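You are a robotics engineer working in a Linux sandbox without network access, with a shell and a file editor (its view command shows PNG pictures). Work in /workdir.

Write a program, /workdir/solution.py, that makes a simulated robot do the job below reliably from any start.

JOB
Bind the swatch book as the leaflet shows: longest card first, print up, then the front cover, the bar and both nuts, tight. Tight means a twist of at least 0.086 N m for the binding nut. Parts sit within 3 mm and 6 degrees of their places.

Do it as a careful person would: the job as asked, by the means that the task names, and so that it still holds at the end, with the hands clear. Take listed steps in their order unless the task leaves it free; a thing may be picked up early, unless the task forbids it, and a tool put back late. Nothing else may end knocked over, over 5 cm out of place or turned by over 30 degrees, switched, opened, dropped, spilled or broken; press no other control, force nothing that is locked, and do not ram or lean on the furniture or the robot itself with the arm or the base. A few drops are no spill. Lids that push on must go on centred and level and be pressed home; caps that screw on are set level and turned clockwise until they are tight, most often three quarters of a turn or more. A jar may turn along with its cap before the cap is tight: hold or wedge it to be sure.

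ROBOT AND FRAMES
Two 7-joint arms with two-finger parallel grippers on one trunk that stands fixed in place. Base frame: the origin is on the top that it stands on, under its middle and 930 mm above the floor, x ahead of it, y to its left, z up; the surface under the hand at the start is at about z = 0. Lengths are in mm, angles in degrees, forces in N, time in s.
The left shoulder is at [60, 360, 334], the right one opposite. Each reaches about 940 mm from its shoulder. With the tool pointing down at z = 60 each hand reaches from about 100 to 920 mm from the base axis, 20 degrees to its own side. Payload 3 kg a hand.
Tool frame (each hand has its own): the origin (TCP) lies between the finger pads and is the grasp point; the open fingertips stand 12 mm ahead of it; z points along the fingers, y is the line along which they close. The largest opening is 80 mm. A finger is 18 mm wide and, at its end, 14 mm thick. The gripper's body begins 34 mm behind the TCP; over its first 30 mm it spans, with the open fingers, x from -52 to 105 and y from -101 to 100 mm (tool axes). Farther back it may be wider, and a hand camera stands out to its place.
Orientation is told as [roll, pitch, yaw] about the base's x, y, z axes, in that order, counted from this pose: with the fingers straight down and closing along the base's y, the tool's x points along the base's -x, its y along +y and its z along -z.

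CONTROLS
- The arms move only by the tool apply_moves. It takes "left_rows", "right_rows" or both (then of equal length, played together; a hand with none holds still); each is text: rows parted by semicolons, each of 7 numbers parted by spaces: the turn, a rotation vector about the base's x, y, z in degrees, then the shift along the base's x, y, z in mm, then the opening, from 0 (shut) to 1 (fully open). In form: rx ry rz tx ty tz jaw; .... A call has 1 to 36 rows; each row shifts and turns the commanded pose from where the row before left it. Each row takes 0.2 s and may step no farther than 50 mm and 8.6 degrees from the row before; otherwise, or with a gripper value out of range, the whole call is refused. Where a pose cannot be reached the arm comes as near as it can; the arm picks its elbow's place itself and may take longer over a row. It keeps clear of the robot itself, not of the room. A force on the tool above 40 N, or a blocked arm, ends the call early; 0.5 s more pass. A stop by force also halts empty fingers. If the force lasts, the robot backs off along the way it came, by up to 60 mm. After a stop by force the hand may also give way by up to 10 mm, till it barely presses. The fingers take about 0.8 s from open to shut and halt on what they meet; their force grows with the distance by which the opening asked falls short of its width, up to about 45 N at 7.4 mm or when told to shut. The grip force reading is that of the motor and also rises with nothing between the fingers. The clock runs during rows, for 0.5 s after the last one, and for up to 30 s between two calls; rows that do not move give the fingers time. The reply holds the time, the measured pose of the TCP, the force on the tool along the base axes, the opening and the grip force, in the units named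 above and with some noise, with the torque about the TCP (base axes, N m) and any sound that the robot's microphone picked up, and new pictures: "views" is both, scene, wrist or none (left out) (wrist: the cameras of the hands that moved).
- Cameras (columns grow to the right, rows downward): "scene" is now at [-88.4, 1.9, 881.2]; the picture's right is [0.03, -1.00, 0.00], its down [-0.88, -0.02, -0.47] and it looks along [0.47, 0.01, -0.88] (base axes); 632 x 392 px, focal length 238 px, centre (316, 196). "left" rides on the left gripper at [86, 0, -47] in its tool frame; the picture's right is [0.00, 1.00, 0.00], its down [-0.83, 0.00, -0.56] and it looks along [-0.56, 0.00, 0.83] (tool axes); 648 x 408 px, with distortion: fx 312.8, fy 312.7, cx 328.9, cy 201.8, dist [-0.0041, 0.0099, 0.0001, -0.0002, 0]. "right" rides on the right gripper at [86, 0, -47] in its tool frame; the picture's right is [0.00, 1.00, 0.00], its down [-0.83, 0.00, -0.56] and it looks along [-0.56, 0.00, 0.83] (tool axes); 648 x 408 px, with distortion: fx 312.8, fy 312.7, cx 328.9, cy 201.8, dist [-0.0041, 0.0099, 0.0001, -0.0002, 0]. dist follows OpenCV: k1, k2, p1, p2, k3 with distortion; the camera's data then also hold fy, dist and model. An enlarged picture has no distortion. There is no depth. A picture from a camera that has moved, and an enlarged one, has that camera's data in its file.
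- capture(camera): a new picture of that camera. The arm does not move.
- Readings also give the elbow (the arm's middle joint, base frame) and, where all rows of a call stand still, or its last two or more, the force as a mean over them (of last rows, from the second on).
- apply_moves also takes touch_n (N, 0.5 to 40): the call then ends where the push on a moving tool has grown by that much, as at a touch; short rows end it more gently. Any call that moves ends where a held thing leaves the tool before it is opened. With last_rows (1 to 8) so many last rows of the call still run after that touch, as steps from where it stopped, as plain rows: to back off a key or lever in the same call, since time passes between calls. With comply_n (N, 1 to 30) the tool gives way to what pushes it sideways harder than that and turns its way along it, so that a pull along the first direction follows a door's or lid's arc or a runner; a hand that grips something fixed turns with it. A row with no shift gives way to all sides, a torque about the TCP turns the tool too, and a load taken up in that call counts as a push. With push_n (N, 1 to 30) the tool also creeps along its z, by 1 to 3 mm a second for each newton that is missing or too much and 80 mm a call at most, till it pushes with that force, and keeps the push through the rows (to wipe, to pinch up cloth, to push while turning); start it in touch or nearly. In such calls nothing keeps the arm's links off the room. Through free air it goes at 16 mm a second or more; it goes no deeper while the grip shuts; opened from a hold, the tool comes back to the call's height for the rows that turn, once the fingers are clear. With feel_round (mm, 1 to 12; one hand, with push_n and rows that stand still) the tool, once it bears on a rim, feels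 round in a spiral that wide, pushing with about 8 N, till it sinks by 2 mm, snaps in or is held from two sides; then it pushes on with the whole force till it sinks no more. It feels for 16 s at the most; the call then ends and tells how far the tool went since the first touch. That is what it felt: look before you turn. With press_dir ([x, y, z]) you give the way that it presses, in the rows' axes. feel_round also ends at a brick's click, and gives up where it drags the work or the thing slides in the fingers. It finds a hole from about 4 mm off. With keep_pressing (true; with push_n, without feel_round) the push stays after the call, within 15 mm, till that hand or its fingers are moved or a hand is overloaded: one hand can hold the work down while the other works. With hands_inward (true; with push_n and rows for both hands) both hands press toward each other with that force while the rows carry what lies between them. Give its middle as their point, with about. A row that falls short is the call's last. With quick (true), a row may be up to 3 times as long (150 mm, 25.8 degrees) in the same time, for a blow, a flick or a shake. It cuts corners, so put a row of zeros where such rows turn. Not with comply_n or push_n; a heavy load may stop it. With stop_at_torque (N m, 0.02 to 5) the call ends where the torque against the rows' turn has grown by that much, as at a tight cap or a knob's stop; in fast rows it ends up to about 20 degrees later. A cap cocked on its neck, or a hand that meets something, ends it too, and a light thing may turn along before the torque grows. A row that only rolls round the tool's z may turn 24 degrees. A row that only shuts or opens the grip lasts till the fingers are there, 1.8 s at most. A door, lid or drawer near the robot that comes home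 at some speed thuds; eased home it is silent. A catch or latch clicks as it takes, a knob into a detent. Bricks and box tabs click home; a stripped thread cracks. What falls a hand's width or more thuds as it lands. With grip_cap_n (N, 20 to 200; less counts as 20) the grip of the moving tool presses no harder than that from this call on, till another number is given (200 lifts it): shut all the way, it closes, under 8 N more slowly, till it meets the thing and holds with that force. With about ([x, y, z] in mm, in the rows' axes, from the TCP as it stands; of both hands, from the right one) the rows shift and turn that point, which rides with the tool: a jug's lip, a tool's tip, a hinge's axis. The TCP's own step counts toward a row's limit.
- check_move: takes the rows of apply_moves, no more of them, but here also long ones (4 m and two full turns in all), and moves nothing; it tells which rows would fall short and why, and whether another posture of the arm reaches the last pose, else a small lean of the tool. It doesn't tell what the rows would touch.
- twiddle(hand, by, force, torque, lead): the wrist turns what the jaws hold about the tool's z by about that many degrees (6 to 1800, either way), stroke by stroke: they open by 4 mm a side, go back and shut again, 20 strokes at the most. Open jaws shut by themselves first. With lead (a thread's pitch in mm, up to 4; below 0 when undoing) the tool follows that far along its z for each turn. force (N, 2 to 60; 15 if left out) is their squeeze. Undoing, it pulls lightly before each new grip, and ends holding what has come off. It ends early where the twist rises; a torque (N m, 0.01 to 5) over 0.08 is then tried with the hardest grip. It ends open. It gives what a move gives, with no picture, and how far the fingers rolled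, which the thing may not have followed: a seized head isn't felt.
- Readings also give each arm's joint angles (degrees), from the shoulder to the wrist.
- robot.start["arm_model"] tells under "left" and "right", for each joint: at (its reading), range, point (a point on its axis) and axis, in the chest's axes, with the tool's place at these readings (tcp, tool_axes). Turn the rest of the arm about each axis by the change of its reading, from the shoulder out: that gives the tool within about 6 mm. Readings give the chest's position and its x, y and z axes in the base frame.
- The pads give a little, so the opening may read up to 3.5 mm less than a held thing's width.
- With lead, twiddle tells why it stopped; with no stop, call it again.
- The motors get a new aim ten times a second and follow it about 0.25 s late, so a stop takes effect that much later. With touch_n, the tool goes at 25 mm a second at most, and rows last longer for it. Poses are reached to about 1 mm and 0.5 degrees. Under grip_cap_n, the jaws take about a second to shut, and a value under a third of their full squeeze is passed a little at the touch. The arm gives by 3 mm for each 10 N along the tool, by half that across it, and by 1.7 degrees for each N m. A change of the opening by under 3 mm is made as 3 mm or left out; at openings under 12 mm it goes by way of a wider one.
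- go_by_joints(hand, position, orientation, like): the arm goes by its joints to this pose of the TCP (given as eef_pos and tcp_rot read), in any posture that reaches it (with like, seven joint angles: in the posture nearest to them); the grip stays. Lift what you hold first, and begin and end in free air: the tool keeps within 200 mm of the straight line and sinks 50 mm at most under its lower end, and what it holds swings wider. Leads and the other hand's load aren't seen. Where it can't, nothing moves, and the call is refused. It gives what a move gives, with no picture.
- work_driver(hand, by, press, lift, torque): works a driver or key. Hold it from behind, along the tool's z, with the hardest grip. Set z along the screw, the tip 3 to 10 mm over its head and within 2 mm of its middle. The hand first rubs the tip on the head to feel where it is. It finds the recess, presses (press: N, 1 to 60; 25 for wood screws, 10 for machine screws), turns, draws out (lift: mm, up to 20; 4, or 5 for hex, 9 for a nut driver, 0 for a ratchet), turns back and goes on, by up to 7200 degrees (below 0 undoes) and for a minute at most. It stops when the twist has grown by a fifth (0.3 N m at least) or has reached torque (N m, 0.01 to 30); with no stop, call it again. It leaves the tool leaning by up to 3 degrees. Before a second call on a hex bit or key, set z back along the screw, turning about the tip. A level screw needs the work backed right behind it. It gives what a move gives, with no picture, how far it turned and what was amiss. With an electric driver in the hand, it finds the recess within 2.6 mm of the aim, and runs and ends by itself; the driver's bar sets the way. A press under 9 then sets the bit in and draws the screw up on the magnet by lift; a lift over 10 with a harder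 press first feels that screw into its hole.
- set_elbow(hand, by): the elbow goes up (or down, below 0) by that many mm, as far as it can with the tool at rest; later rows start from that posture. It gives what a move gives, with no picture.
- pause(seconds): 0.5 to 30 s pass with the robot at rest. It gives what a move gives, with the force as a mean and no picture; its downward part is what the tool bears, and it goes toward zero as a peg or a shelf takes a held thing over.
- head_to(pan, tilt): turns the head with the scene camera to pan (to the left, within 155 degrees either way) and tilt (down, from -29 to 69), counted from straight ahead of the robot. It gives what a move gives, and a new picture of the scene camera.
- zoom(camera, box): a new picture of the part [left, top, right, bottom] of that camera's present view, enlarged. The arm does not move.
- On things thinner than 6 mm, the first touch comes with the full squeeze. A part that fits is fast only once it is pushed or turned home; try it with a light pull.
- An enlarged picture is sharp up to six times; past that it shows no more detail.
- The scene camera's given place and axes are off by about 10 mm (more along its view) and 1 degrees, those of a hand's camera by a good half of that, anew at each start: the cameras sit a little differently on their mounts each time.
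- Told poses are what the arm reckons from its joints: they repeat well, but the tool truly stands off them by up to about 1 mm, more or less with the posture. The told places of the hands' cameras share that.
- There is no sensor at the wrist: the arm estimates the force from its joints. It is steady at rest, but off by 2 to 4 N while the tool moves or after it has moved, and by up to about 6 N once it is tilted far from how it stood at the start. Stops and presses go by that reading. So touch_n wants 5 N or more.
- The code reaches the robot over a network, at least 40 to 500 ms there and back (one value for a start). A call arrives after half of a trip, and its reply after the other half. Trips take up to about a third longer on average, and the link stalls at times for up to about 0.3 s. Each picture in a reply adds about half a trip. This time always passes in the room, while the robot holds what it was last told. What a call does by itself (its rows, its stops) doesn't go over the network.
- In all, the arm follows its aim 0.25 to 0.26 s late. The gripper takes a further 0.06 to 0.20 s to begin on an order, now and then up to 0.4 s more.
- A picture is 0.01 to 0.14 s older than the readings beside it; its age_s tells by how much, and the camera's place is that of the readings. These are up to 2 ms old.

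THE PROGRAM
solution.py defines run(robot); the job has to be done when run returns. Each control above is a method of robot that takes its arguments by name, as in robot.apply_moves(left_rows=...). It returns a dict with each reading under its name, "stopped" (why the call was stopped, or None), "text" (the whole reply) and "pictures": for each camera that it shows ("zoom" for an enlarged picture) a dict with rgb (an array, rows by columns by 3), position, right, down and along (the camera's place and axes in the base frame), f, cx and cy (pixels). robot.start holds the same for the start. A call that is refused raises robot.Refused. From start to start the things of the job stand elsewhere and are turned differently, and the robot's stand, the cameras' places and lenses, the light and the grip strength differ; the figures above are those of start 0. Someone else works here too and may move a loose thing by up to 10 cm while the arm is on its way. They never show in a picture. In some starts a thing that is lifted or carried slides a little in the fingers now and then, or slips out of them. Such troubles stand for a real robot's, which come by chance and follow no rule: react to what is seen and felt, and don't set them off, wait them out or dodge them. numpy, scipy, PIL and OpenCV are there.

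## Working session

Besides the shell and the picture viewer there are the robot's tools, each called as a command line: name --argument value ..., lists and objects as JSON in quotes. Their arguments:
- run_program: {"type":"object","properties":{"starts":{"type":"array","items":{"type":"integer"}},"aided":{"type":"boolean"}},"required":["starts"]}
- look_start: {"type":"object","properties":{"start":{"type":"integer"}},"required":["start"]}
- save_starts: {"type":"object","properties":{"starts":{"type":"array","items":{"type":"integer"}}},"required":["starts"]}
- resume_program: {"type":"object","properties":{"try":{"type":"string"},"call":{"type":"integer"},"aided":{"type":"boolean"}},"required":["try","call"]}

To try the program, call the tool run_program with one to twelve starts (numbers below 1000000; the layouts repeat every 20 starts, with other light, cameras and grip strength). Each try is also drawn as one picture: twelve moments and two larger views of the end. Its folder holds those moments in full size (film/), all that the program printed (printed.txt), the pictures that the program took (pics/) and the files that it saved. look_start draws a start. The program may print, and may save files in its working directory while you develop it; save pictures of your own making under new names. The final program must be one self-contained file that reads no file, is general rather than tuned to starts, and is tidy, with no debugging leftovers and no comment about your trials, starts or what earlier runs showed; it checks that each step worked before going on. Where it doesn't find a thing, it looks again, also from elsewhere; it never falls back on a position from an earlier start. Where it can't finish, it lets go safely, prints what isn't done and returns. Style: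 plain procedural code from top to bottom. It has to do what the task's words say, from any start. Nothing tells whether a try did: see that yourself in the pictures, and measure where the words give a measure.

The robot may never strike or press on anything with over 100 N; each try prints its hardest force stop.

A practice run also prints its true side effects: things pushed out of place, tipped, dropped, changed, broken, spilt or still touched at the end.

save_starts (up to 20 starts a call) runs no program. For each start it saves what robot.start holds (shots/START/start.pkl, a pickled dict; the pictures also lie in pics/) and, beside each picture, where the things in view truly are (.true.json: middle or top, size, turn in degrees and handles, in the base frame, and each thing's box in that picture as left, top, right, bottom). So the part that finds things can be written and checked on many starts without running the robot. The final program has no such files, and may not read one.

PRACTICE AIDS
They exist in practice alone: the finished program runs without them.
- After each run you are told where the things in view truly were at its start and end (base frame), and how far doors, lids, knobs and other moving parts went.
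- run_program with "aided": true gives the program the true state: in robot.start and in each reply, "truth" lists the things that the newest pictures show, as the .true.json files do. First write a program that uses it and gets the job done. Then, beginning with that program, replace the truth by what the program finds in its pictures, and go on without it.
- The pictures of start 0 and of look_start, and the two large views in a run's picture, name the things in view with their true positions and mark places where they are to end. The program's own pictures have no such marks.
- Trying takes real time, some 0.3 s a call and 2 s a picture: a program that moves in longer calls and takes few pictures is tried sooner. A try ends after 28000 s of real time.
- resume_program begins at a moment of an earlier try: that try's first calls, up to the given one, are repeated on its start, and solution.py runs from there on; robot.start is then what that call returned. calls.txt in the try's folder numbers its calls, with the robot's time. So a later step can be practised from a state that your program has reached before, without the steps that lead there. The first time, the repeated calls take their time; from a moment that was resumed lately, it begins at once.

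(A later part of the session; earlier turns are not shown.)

View /tmp/m180.png

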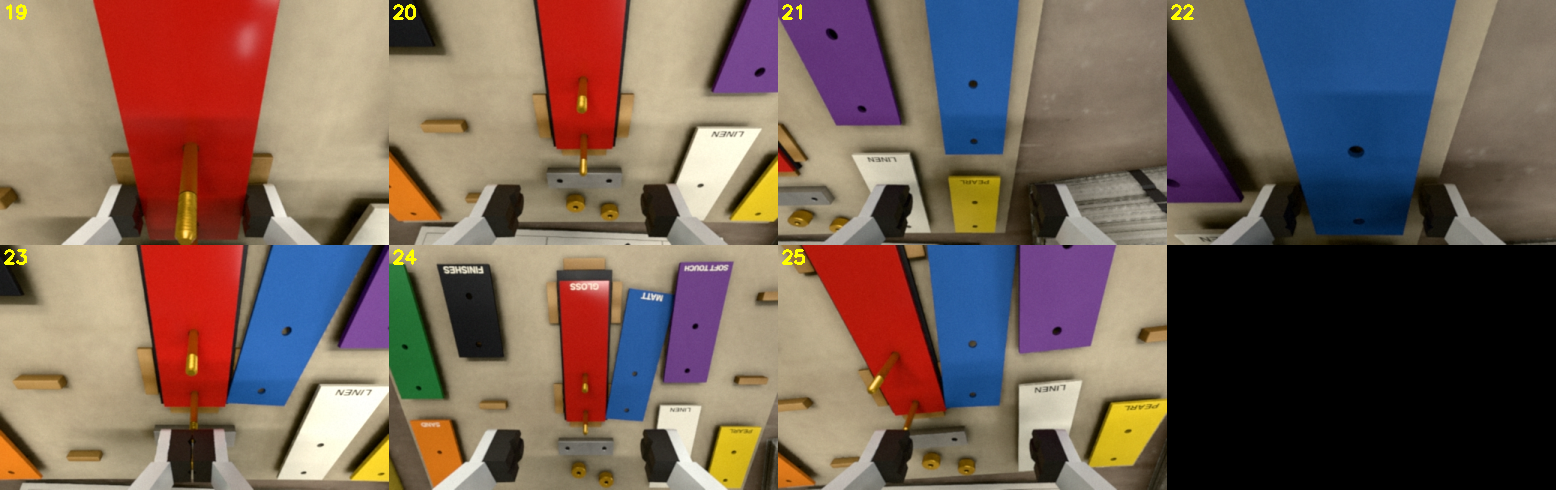

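View /tmp/m191.png

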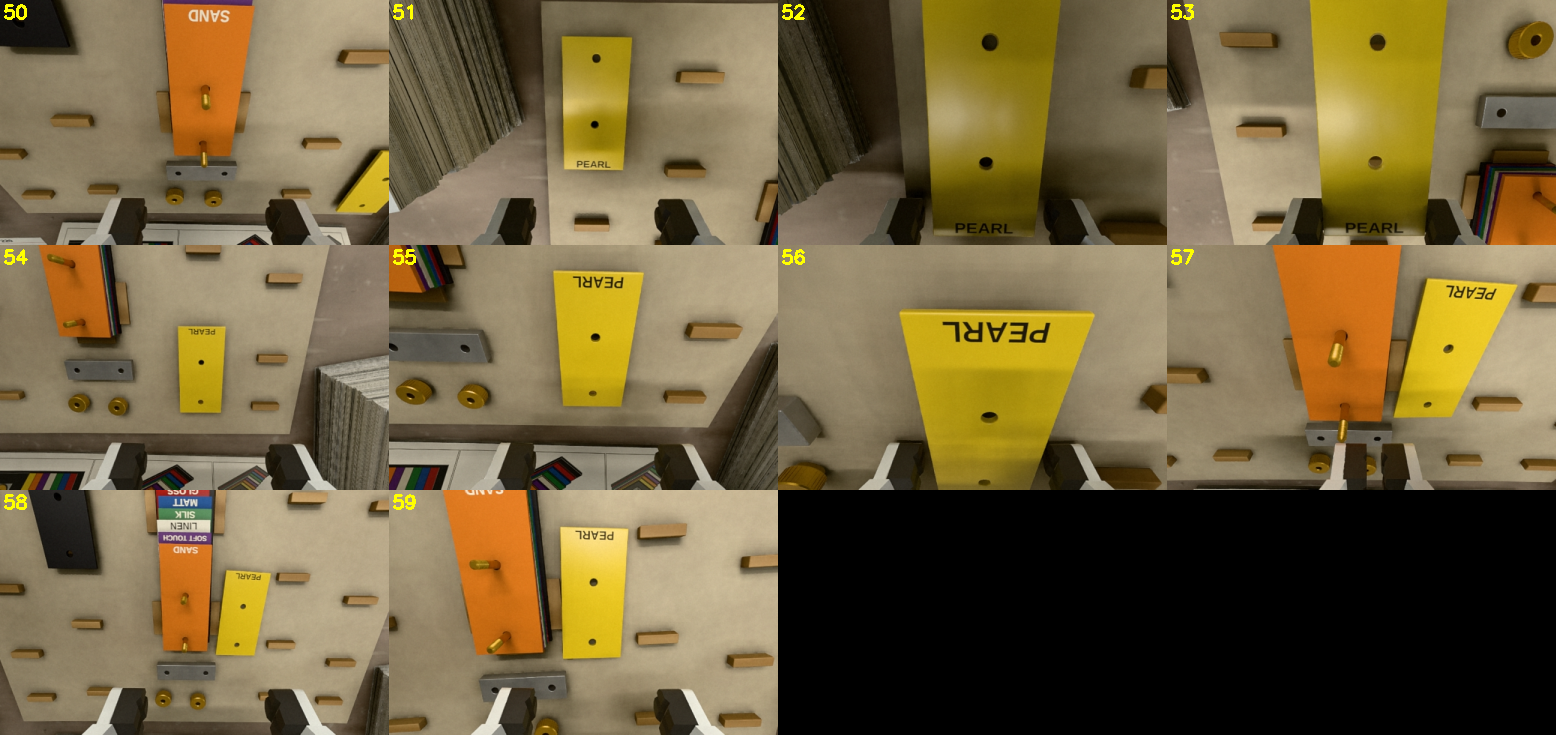

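```bash
cd /workdir; ls; cat build.sh; wc -l src/*.py; ls dev; ls -d tries/* 2>/dev/null | tail -30
```

```text
build.sh
dev
pics
runs
shots
solution.py
src
start0
#!/bin/bash
# usage: build.sh [final | extra dev files...]
cd /workdir
if [ "$1" = final ]; then cat src/a_head.py src/b_move.py > solution.py; else cat src/a_head.py src/b_move.py dev/wrap.py "$@" > solution.py; fi
python3 -c "import ast;ast.parse(open('solution.py').read())" && wc -l solution.py
   560 src/a_head.py
   597 src/b_move.py
  1142 src/final_034.py
  1157 src/final_044.py
  3456 total
cache_init.py
ct.sh
drops.py
endlook.py
flips.py
lib0.py
lib1.py
liftdrops.py
maps.py
mont.py
nutdrops.py
pics.py
plain.py
rp.py
stats.py
stop0.py
stop2.py
t_bar.py
t_bar2.py
t_bar3.py
t_bar4.py
t_black.py
t_cal.py
t_cal2.py
t_cal3.py
t_cal4.py
t_col.py
t_held.py
t_init.py
t_margin.py
t_margin2.py
t_pivot.py
t_plan.py
t_survey.py
t_track.py
t_way.py
t_way2.py
t_way3.py
vis.py
wrap.py
```

```bash
cd /workdir; cat -n src/b_move.py | sed -n 1,420p
```

```text
     1	
     2	
     3	# ---------------------------------------------------------------- the hand's shape and paths
     4	
     5	def hand_at(point, yaw=0, lean=0):
     6	    """The tool pointing down; a lean lifts its camera."""
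     7	    return pose(point, (0, 0, yaw)) @ pose(turn=(0, 180 + lean, 0))
     8	
     9	
    10	def bearing(frame):
    11	    """The direction from the shoulder to the tool, which is the middle of the wrist's range."""
    12	    return np.degrees(np.arctan2(frame[1, 3] - SHOULDER[1], frame[0, 3] - SHOULDER[0]))
    13	
    14	
    15	def wrist_turn(frame):
    16	    return (np.degrees(np.arctan2(-frame[0, 1], frame[1, 1])) - bearing(frame) + 180) % 360 - 180
    17	
    18	
    19	def wrist_reach(frame):
    20	    """How far the wrist is from the shoulder's axis; too near it, the arm folds onto itself."""
    21	    return norm(carry(frame, (0, 0, -207))[:2] - SHOULDER)
    22	
    23	
    24	def path(start, end):
    25	    """Poses from one to the other, a row apart, turning the way that the wrist allows."""
    26	    swing = wrist_turn(end) + bearing(end) - wrist_turn(start) - bearing(start)
    27	    tilt = turn_of(pose(turn=(0, 0, -swing)) @ end @ inv(start))
    28	    shift = (end - start)[:3, 3]
    29	    count = int(max(norm(shift) / 40, np.hypot(swing, norm(tilt)) / 8)) + 1
    30	    return [pose(start[:3, 3] + t * shift, (0, 0, t * swing)) @ pose(turn=t * tilt)
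    31	            @ pose(turn=turn_of(start)) for t in np.linspace(0, 1, count + 1)]
    32	
    33	
    34	def hand_boxes(opening):
    35	    """One finger, its link, the body and the camera, in the tool's frame."""
    36	    inner = opening / 2
    37	    return [((-9, inner, -12), (9, inner + 14, 12)), ((-12, inner, -34), (12, inner + 26, -12)),
    38	            ((-28, -101, -150), (28, 101, -34)), ((-52, -25, -150), (105, 25, -34))]
    39	
    40	
    41	def distance(boxes, frame, points):
    42	    """From the boxes and their mirror images in y to the nearest point; below 0 if it is inside."""
    43	    local = carry(inv(frame), points)
    44	    local[:, 1] = abs(local[:, 1])
    45	    beyond = np.array([np.maximum(low - local, local - high) for low, high in boxes])
    46	    return (norm(np.maximum(beyond, 0), axis=2) + np.minimum(beyond.max(axis=2), 0)).min(initial=99)
    47	
    48	
    49	def fingertip_height(frame, opening):
    50	    outer = opening / 2 + 14
    51	    return carry(frame, grid((-9, 9), (-outer, outer), 12))[..., 2].min()
    52	
    53	
    54	def is_clear(frame, part=None, held=None):
    55	    """Whether the hand, and the part if one is held, keep off the tall things."""
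    56	    room = distance(hand_boxes(FULL_OPENING), frame, world.tall)
    57	    if held is not None:
    58	        outline = ((part.tail, 0, -part.thick), (part.head, part.width / 2, 0))
    59	        room = min(room, distance([outline], frame @ held, world.tall))
    60	    return room > 12
    61	
    62	
    63	# ---------------------------------------------------------------- commands
    64	
    65	def tool():
    66	    return tool_of(world.reply)
    67	
    68	
    69	def rows_of(frames, opening):
    70	    steps = [(*turn_of(after @ inv(before)), *(after - before)[:3, 3], opening / FULL_OPENING)
    71	             for before, after in zip(frames, frames[1:])]
    72	    return [" ".join(f"{number:.3f}" for number in step) for step in steps]
    73	
    74	
    75	def play(robot, frames, **options):
    76	    """Leads the right hand through the poses; False if it was stopped."""
    77	    rows = rows_of(frames, world.opening)
    78	    for first in range(0, len(rows), 36):
    79	        world.reply = robot.apply_moves(right_rows=";".join(rows[first:first + 36]), **options)
    80	        if world.reply["stopped"]:
    81	            return False
    82	    return True
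    83	
    84	
    85	def look(robot):
    86	    play(robot, [tool()] * 2, views="wrist")
    87	    return make_view(world.reply)
    88	
    89	
    90	def set_opening(robot, opening, **options):
    91	    world.opening = opening
    92	    play(robot, [tool()] * 2, **options)
    93	
    94	
    95	def creep(robot, target, **options):
    96	    """Goes slowly to a pose near the work; False if held up twice, as one stop may be noise."""
    97	    for _ in range(2):
    98	        play(robot, path(tool(), target), touch_n=TOUCH, **options)
    99	        if is_near(tool(), target, 2, 180):
   100	            return True
   101	        if "left the tool" in (world.reply["stopped"] or ""):
   102	            break
   103	    return False
   104	
   105	
   106	def travel(robot, target, part=None, held=None):
   107	    """Goes up, across and down to a pose in free air, no higher than the tall things demand."""
   108	    start = tool()
   109	    for height in max(start[2, 3], target[2, 3]) + np.arange(0, 200, 15):
   110	        corners = [raised(start, height - start[2, 3]), raised(target, height - target[2, 3])]
   111	        if all(is_clear(frame, part, held) for frame in path(*corners)[1:-1]):
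   112	            break
   113	    corners = [corner for corner, end in zip(corners, (start, target)) if height > end[2, 3] + 3]
   114	    legs = zip([start] + corners, corners + [target])
   115	    return play(robot, [frame for leg in legs for frame in path(*leg)])
   116	
   117	
   118	def unwind_wrist(robot):
   119	    """Leads the empty hand back to its first posture if the wrist has flipped over.
   120	
   121	    A flipped wrist can rise only while the fingers swing outward.
   122	    """
   123	    if abs(world.reply["right_joint angles"][4]) < 130:
   124	        return
   125	    x, y = tool()[:2, 3]
   126	    play(robot, path(tool(), pose((x, y, 220), (0, -28, 0)) @ pose(turn=turn_of(tool()))))
   127	    world.reply = robot.go_by_joints(hand="right", position=[x, y, LOOKOUT_HEIGHT],
   128	                                     orientation=[0, 0, 0], like=robot.start["right_joint angles"])
   129	
   130	
   131	# ---------------------------------------------------------------- taking stock
   132	
   133	def look_from(robot, station):
   134	    travel(robot, station)
   135	    return look(robot)
   136	
   137	
   138	def lookout_at(x, y):
   139	    return hand_at((x, y, LOOKOUT_HEIGHT), 0, 15)
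   140	
   141	
   142	def lookouts():
   143	    """High places from which the camera sees the board and what lies around it."""
   144	    x, y = world.zone[:2, 3]
   145	    return [lookout_at(x + dx, y + dy) for dx, dy in ((-50, 0), (0, -130), (0, 130), (80, 0))]
   146	
   147	
   148	def park_left_hand(robot):
   149	    start = pose(robot.start["left_eef_pos"])
   150	    shift = LEFT_PARK - start[:3, 3]
   151	    frames = [pose(t * shift) for t in np.linspace(0, 1, int(norm(shift) / 45) + 2)]
   152	    world.reply = robot.apply_moves(left_rows=";".join(rows_of(frames, FULL_OPENING)))
   153	    return not world.reply["stopped"]
   154	
   155	
   156	def survey(robot):
   157	    """Finds the kit, calibrates the camera on it and maps the tall things around it."""
   158	    for lookout in lookouts():
   159	        view = look_from(robot, lookout)
   160	        for part in [world.back] + world.parts:
   161	            part.pose = detect(view, part)
   162	        cards = [part for part in world.parts if part.kind == "card" and part.pose is not None]
   163	        if world.back.pose is None or len(cards) < 5:
   164	            continue
   165	        middles = [(card.pose @ middle_of(card))[:2, 3] for card in cards]
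   166	        world.zone = pose((*np.mean(middles, axis=0), BOARD_TOP))
   167	        x, y = (world.back.pose @ middle_of(world.back))[:2, 3]
   168	        triples = [[look_from(robot, lookout_at(x + ahead + dx, y + left + dy))
   169	                    for dx, dy in ((0, 0), (-60, -35), (-60, 35))]
   170	                   for ahead, left in ((150, -130), (150, 130), (55, 0))]
   171	        views = [look_from(robot, hand_at((x + 55, y, 110), yaw)) for yaw in (180, 90, 0)]
   172	        if not calibrate(triples[-1] + views):
   173	            continue
   174	        world.tall = np.unique(np.vstack([tall_things(triple) for triple in triples]), axis=0)
   175	        for card in cards:
   176	            card.pose = right_way_round(triples[-1], card, card.pose)
   177	            card.home = card.pose @ middle_of(card)
   178	        for way in world.back.pose, end_for_end(world.back, world.back.pose):
   179	            frame = track(views[-1], world.back, way, [LEVEL])
   180	            if frame is not None and shows_posts(views, frame):
   181	                world.back.pose = level_at(frame, way[2, 3])
   182	                return True
   183	    return False
   184	
   185	
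   186	# ---------------------------------------------------------------- taking a part
   187	
   188	def seat_of(part):
   189	    return world.back.pose @ part.seat
   190	
   191	
   192	def length_of(part):
   193	    return part.head - part.tail
   194	
   195	
   196	def span_of(part):
   197	    """The width between the fingers: the bar is held by its ends, the others across."""
   198	    return length_of(part) if part.kind == "bar" else part.width
   199	
   200	
   201	def opening_for(part):
   202	    return min(FULL_OPENING, span_of(part) + 12)
   203	
   204	
   205	def is_held(part):
   206	    return -4 < world.reply["right_grip_width"] - span_of(part) < 2
   207	
   208	
   209	def grips(part):
   210	    """The ways to hold the part, the best first, as poses of the tool in the part's frame."""
   211	    if part.kind == "nut":
   212	        return [hand_at((0, 0, 2.5), yaw) for yaw in (0, -30, 30, -60, 60, 90, 120, 150)]
   213	    if part.kind == "bar":
   214	        return [hand_at((0, 0, 5.5), yaw, lean) for yaw in (90, -90) for lean in (0, 10, 20)]
   215	    places = [10, 0, *np.arange(part.tail + 8, part.head - 7, 3)]
   216	    return [hand_at((x, 0, 4), yaw, lean) for x in places for yaw in (0, 180) for lean in (0, 20)]
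   217	
   218	
   219	def is_steady(grip):
   220	    """Only a square grip between the holes is good enough for threading."""
   221	    return abs(grip[0, 3]) < 12 and abs(grip[2, 1]) < 0.1
   222	
   223	
   224	def unrolling(part, frame):
   225	    """Turns the grips of a card that leans sideways level, and lowers them to its low edge."""
   226	    if part.kind != "card":
   227	        return pose()
   228	    level = frame @ pose(turn=(-np.degrees(np.arctan2(frame[2, 1], frame[2, 2])), 0, 0))
   229	    return inv(frame) @ raised(level, -abs(frame[2, 1]) * part.width / 2)
   230	
   231	
   232	def release_pose(part, grip):
   233	    """Where the part is let go: as low on the posts as the fingers and the thread allow."""
   234	    seat = seat_of(part)
   235	    if part.kind == "nut":
   236	        return raised(seat, NUT_TRAVEL - 1)
   237	    stack_top = seat[2, 3] - part.thick
   238	    return raised(seat, max(0, stack_top + 1 - fingertip_height(seat @ grip, span_of(part))))
   239	
   240	
   241	def rest_for(part):
   242	    """Where the part can be laid down; for a card, free strips with room for the best grip."""
   243	    rests = [card.home @ inv(middle_of(part)) for card in world.parts
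   244	             if part.kind == "card" and card.home is not None and (card.done or card is part)
   245	             and length_of(card) < 1.4 * length_of(part)]
   246	    return min(rests, default=part.pose, key=lambda rest: (not is_clear(rest @ grips(part)[0]),
   247	                                                           is_near(rest, part.pose, 20, 20),
   248	                                                           norm(rest - part.pose)))
   249	
   250	
   251	def low_things(part):
   252	    """Points on top of what else lies on the board: the nest, the other parts and the strips."""
   253	    back = world.back
   254	    nest = grid(np.arange(back.tail - NEST, back.head + NEST, 3),
   255	                np.linspace(-1, 1, 20) * (back.width / 2 + NEST))
   256	    points = [carry(back.pose, nest)]
   257	    for other in world.parts:
   258	        if other is not part and other.pose is not None:
   259	            points.append(carry(other.pose, other.face))
   260	        if other.home is not None:
   261	            xs = np.add.outer((-0.3 * length_of(other), 0.3 * length_of(other)), (-4, 0, 4))
   262	            points.append(carry(other.home, grid(xs, np.arange(-16, 17, 4), -other.thick)))
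   263	    return np.vstack([group.reshape(-1, 3) for group in points])
   264	
   265	
   266	def crowding(frame, opening, low):
   267	    """0 for a pose that leaves the hand enough room and suits the arm; the more, the worse."""
   268	    boxes = hand_boxes(opening)
   269	    shortfalls = [1 - distance(boxes, frame, world.tall) / 16,
   270	                  1 - distance(boxes[1:], frame, low) / 3,
   271	                  1 - distance(boxes, frame, carry(world.back.pose, world.back.posts)) / 3,
   272	                  8 - wrist_reach(frame) / 40,
   273	                  abs(wrist_turn(frame)) / 5 - 30]
   274	    return 4 * np.maximum(shortfalls, 0).sum()
   275	
   276	
   277	def lift_needed(part, frame, low):
   278	    """How much higher than this pose the fingertips must stay to keep off what lies under them.
   279	
   280	    The flatter the part lies, the closer they have to come.
   281	    """
   282	    opening = opening_for(part)
   283	    x, y, z = carry(inv(frame), low).T
   284	    under = (abs(x) < 11) & (abs(y) > span_of(part) / 2 - 3) & (abs(y) < opening / 2 + 16)
   285	    floor = BOARD_TOP if part.pose[2, 3] - part.thick > BOARD_TOP / 2 else 0
   286	    floor += np.interp(frame[2, 3] - floor, (7, 15), (0.5, 1.3))
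   287	    return max(0, floor - fingertip_height(frame, opening), 12.5 - z[under].min(initial=99))
   288	
   289	
   290	def choose_grip(part, frame):
   291	    """The best grip for the part at this pose and at its next one, and what speaks against it."""
   292	    low, rest, opening = low_things(part), rest_for(part), opening_for(part)
   293	    level, choices = unrolling(part, frame), []
   294	    for rank, way in enumerate(grips(part)):
   295	        lift = lift_needed(part, frame @ level @ way, low)
   296	        grip = level @ raised(way, min(lift, 6))
   297	        goal = release_pose(part, grip) if is_steady(grip) else rest
   298	        cost = crowding(frame @ grip, opening, low) + crowding(goal @ grip, opening, low)
   299	        cost += sum(is_near(frame @ grip, failed, 12, 20) for failed in part.failures)
   300	        cost += lift / 12 + max(0, lift - 6) + (goal is rest) / 2 + np.sqrt(rank) / 30
   301	        choices.append((grip, cost))
   302	        if cost < 0.03:
   303	            break
   304	    return min(choices, key=lambda choice: choice[1])
   305	
   306	
   307	def seek(robot, part, frame):
   308	    """Looks for a part that was lost near this pose, from high enough to see all of it."""
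   309	    x, y = (frame @ middle_of(part))[:2, 3]
   310	    station = hand_at((x, y, 150), 0, 15)
   311	    while not is_clear(station):
   312	        station = raised(station, 15)
   313	    part.pose = hunt(look_from(robot, station), part)
   314	
   315	
   316	def close_in(robot, part):
   317	    """Brings the open hand over where the part should be; True once it is measured from there."""
   318	    for _ in range(3):
   319	        grasp = part.pose @ choose_grip(part, part.pose)[0]
   320	        if distance(hand_boxes(world.opening), grasp, world.tall) < -6:
   321	            return False
   322	        view = look_from(robot, raised(grasp, HOVER + max(0, BOARD_TOP + 10 - grasp[2, 3])))
   323	        frame = track(view, part, part.pose)
   324	        if frame is not None and not lacks_holes(view, part, frame):
   325	            part.pose = frame
   326	            return True
   327	        seek(robot, part, part.pose)
   328	        if part.pose is None:
   329	            break
   330	    return False
   331	
   332	
   333	def find(robot, part):
   334	    """Looks for the part where it was last seen, then from one lookout after the other."""
   335	    world.opening = opening_for(part)
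   336	    unwind_wrist(robot)
   337	    for lookout in [None] + lookouts():
   338	        if lookout is not None:
   339	            part.pose = detect(look_from(robot, lookout), part)
   340	        if part.pose is not None:
   341	            suspect = part.pose @ middle_of(part)
   342	            if close_in(robot, part):
   343	                part.misses = []
   344	                return True
   345	            part.misses.append(suspect)
   346	    return False
   347	
   348	
   349	def plan_shove(part, cost):
   350	    """A stroke that pushes a fallen card along a free lane to a better grip, or None."""
   351	    flat_on_board = is_near(part.pose, level_at(part.pose, BOARD_TOP + part.thick), 2, 4)
   352	    if part.kind != "card" or not flat_on_board:
   353	        return None
   354	    low, best = low_things(part), None
   355	    for shift in (*range(-200, -30, 20), *range(40, 201, 20)):
   356	        lane = ((part.tail + min(shift, 0), 0, -99),
   357	                (part.head + max(shift, 0), part.width / 2, 99))
   358	        goal = part.pose @ pose((shift, 0, 0))
   359	        near_edge = beyond_board((goal @ middle_of(part))[:3, 3]) > -30
   360	        if near_edge or distance([lane], part.pose, low) < -2:
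   361	            continue
   362	        there = choose_grip(part, goal)[1] + abs(shift) / 300
   363	        behind = part.pose @ pose((part.tail - 18 if shift > 0 else part.head + 18, 0, 0))
   364	        for turn in (0, 90, 180, 270):
   365	            stroke = [level_at(behind, BOARD_TOP + 1) @ hand_at((x, 0, 12), turn)
   366	                      for x in (0, shift + 9 * np.sign(shift))]
   367	            against = sum(crowding(frame, 0, low) - min(0, distance(hand_boxes(0), frame, low))
   368	                          for frame in path(*stroke))
   369	            if there + against < cost:
   370	                cost, best = there + against, stroke
   371	    return best
   372	
   373	
   374	def shove(robot, part, start, finish):
   375	    """Makes the stroke with shut fingers and looks where the card has got to."""
   376	    world.opening = 0
   377	    travel(robot, raised(start, HOVER))
   378	    if creep(robot, start):
   379	        creep(robot, finish)
   380	    creep(robot, raised(tool(), HOVER))
   381	    world.opening = opening_for(part)
   382	    seek(robot, part, pose((tool() - raised(start, HOVER))[:3, 3]) @ part.pose)
   383	
   384	
   385	def take(robot, part, grip):
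   386	    """Grips the part; gives its pose in the tool's frame, or None with the hand open.
   387	
   388	    From so near a post may hide it; then it is enough to have seen it here twice from above.
   389	    """
   390	    grasp = part.pose @ grip
   391	    over = raised(grasp, tool()[2, 3] - grasp[2, 3])
   392	    if not is_near(tool(), over, 3, 3):
   393	        travel(robot, over)
   394	    arrived = creep(robot, grasp)
   395	    frame = track(look(robot), part, part.pose)
   396	    if frame is None and any(is_near(grasp, failed, 2, 3) for failed in part.failures):
   397	        frame = part.pose
   398	    if frame is not None:
   399	        if not is_near(frame @ grip, grasp, 3, 5):
   400	            part.pose = frame
   401	            return None
   402	        if arrived:
   403	            held = inv(tool()) @ frame
   404	            set_opening(robot, 0, grip_cap_n=20)
   405	            if is_held(part):
   406	                return held
   407	            set_opening(robot, opening_for(part))
   408	    part.failures.append(grasp)
   409	    return None
   410	
   411	
   412	# ---------------------------------------------------------------- putting it on the posts
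   413	
   414	def measure_held(robot, part, held):
   415	    """The part's pose in the tool's frame as the camera sees it now, or None."""
   416	    view = look(robot)
   417	    if not is_held(part):
   418	        return None
   419	    frame = best_fit(view, part, [view.tool @ held], [LEVEL, LOOSE])
   420	    if frame is None or not is_near(frame, view.tool @ held, 1, 1.5):
```

```bash
cd /workdir; cat -n src/b_move.py | sed -n 420,600p
```

```text
   420	    if frame is None or not is_near(frame, view.tool @ held, 1, 1.5):
   421	        slides = [pose((x, 0, z), (0, swing, 0)) for swing in (0, -6, 6, -12, 12, -18, 18)
   422	                  for z in (0, 3, -3, 6) for x in sorted(range(-10, 11, 2), key=abs)]
   423	        frame = best_fit(view, part, [view.tool @ slide @ held for slide in slides], [CLOSE])
   424	        frame = best_fit(view, part, [frame], [CLOSE])
   425	    return None if frame is None else inv(view.tool) @ frame
   426	
   427	
   428	def over_tips(part, target, gap):
   429	    """The pose above the target at which the part's underside is so far over the posts' tips."""
   430	    return level_at(target, world.back.pose[2, 3] + POST_HEIGHT + part.thick + gap)
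   431	
   432	
   433	def bring(robot, part, held, target):
   434	    """Lifts the part and carries it to above the target; gives what measure_held then does."""
   435	    above = over_tips(part, target, 10)
   436	    rise = above[2, 3] - (tool() @ held)[2, 3]
   437	    if rise > 5:
   438	        creep(robot, raised(tool(), rise))
   439	    if is_held(part):
   440	        travel(robot, above @ inv(held), part, held)
   441	    return measure_held(robot, part, held)
   442	
   443	
   444	def lay_down(robot, part, held):
   445	    """Lays the part at a resting place, unless it has fallen, and looks where it is. Ends open."""
   446	    rest = rest_for(part)
   447	    if is_held(part):
   448	        seen = bring(robot, part, held, rest)
   449	        held = held if seen is None else seen
   450	    if is_held(part):
   451	        grasp = rest @ inv(held)
   452	        spare = fingertip_height(grasp, opening_for(part)) - BOARD_TOP - 0.5
   453	        creep(robot, raised(grasp, max(0.5, -spare)))
   454	    set_opening(robot, opening_for(part))
   455	    seek(robot, part, tool() @ held)
   456	
   457	
   458	def slide_down(robot, part, held, target):
   459	    """Lowers the held part along the posts, feeling its way where it catches.
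   460	
   461	    Once it is threaded the posts may tip it a little in the fingers, or hide its holes; in that
   462	    case it is enough that the hand gets there.
   463	    """
   464	    threaded = (tool() @ held)[2, 3] < over_tips(part, target, -3)[2, 3]
   465	    if not creep(robot, target @ inv(held)) and is_held(part):
   466	        play(robot, [tool()] * 5, push_n=5, feel_round=2, press_dir=[0, 0, -1])
   467	    seen = measure_held(robot, part, held)
   468	    if seen is None:
   469	        return threaded and is_held(part) and is_near(tool() @ held, target, 3, 3)
   470	    frame, slack = tool() @ seen, 2 if threaded else 1
   471	    return frame[2, 3] < target[2, 3] + 2.5 * slack and tilt_of(frame) < 5 * slack
   472	
   473	
   474	def thread(robot, part, held):
   475	    """Carries the part to the posts and slides it on; if that fails, lays it down. Ends open."""
   476	    seat = seat_of(part)
   477	    for _ in range(6):
   478	        seen = bring(robot, part, held, seat)
   479	        if seen is None:
   480	            break
   481	        held = seen
   482	        if not is_near(tool() @ held, over_tips(part, seat, 10), 2.5, 2):
   483	            continue
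   484	        stages = [over_tips(part, seat, -7), release_pose(part, inv(held))]
   485	        if stages[0][2, 3] < stages[1][2, 3] + 3:
   486	            del stages[0]
   487	        if all(slide_down(robot, part, held, stage) for stage in stages):
   488	            set_opening(robot, opening_for(part))
   489	            part.pose = raised(seat, NUT_TRAVEL if part.kind == "nut" else 0)
   490	            return
   491	        if not is_held(part):
   492	            break
   493	    lay_down(robot, part, held)
   494	
   495	
   496	def is_on_posts(part):
   497	    """Whether a flat part lies at its seat, or a nut stands on its post."""
   498	    offset = inv(seat_of(part)) @ part.pose
   499	    aside, height, turn = norm(offset[:2, 3]), offset[2, 3], abs(yaw_of(offset))
   500	    if part.kind == "nut":
   501	        return aside < 4 and -2 < height < NUT_TRAVEL + 2 and tilt_of(offset) < 6
   502	    if part.kind == "bar":
   503	        turn = min(turn, 180 - turn)
   504	    return aside < 2.2 and abs(height) < 2 and max(turn, tilt_of(offset)) < 3
   505	
   506	
   507	def place(robot, part):
   508	    """Gets the part onto the posts, taking it anew as often as it needs."""
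   509	    shoves = 0
   510	    for _ in range(12):
   511	        if not find(robot, part):
   512	            return False
   513	        if is_on_posts(part):
   514	            if part.kind == "card":
   515	                offset = (part.pose - world.back.pose)[:2, 3]
   516	                world.back.pose[:2, 3] += offset - np.clip(offset, -0.4, 0.4)
   517	            return True
   518	        grip, cost = choose_grip(part, part.pose)
   519	        stroke = plan_shove(part, cost) if cost > 2.5 and shoves < 2 else None
   520	        if stroke is not None:
   521	            shove(robot, part, *stroke)
   522	            shoves += 1
   523	            continue
   524	        if cost > 9 or len(part.failures) > 4:
   525	            return False
   526	        held = take(robot, part, grip)
   527	        if held is not None and is_steady(grip):
   528	            thread(robot, part, held)
   529	        elif held is not None:
   530	            lay_down(robot, part, held)
   531	    return False
   532	
   533	
   534	def tighten(robot, part):
   535	    """Screws the nut down; True once it has stopped at the full torque and sits on the bar."""
   536	    seat = seat_of(part)
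   537	    grip = grips(part)[0]
   538	    world.opening = opening_for(part)
   539	    resisted = False
   540	    for _ in range(9):
   541	        guess = raised(seat, part.pose[2, 3] - seat[2, 3])
   542	        view = look_from(robot, raised(guess @ grip, HOVER))
   543	        frame = best_fit(view, part, [guess, seat, raised(seat, NUT_TRAVEL / 2)], [ON_POST])
   544	        if frame is None:
   545	            if not place(robot, part):
   546	                return False
   547	            continue
   548	        part.pose = frame
   549	        height = frame[2, 3] - seat[2, 3]
   550	        if resisted and height < 1.5:
   551	            return True
   552	        resisted = False
   553	        if creep(robot, raised(seat, max(0, height)) @ grip, grip_cap_n=200):
   554	            world.reply = robot.twiddle(hand="right", by=1800, force=40, torque=TORQUE, lead=LEAD)
   555	            resisted = "torque asked for" in (world.reply["stopped"] or "")
   556	    return False
   557	
   558	
   559	# ---------------------------------------------------------------- the job
   560	
   561	def bind(robot):
   562	    """Fits the parts in order; a nut is done only when it is still tight with both on."""
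   563	    if not (park_left_hand(robot) and survey(robot)):
   564	        return
   565	    nuts = [part for part in world.parts if part.kind == "nut"]
   566	    for part in world.parts:
   567	        if not place(robot, part) or (part.kind == "nut" and not tighten(robot, part)):
   568	            return
   569	        part.done = part.kind != "nut"
   570	    for part in nuts:
   571	        part.done = tighten(robot, part)
   572	
   573	
   574	def withdraw(robot):
   575	    """Sets down whatever the hand still holds, and takes the hand up and clear."""
   576	    if world.opening == 0:
   577	        creep(robot, raised(tool(), BOARD_TOP + 13 - tool()[2, 3]))
   578	        set_opening(robot, min(FULL_OPENING, world.reply["right_grip_width"] + 12))
   579	    unwind_wrist(robot)
   580	    play(robot, path(tool(), raised(tool(), max(0, 250 - tool()[2, 3]))))
   581	
   582	
   583	def run(robot):
   584	    world.reply = robot.start
   585	    world.opening = FULL_OPENING
   586	    world.mount = told_mount(robot.start)
   587	    world.zone = pose((370, 0, BOARD_TOP))
   588	    world.board = np.array(BOARD_COLOUR)
   589	    world.tall = np.zeros((0, 3))
   590	    world.back, world.parts = make_kit()
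   591	    for step in (bind, withdraw):
   592	        try:
   593	            step(robot)
   594	        except robot.Refused as refusal:
   595	            print("The robot refused a call:", refusal)
   596	    left = [part.name for part in world.parts if not part.done]
   597	    print("Not done: " + ", ".join(left) if left else "The book is bound and both nuts are tight.")
```

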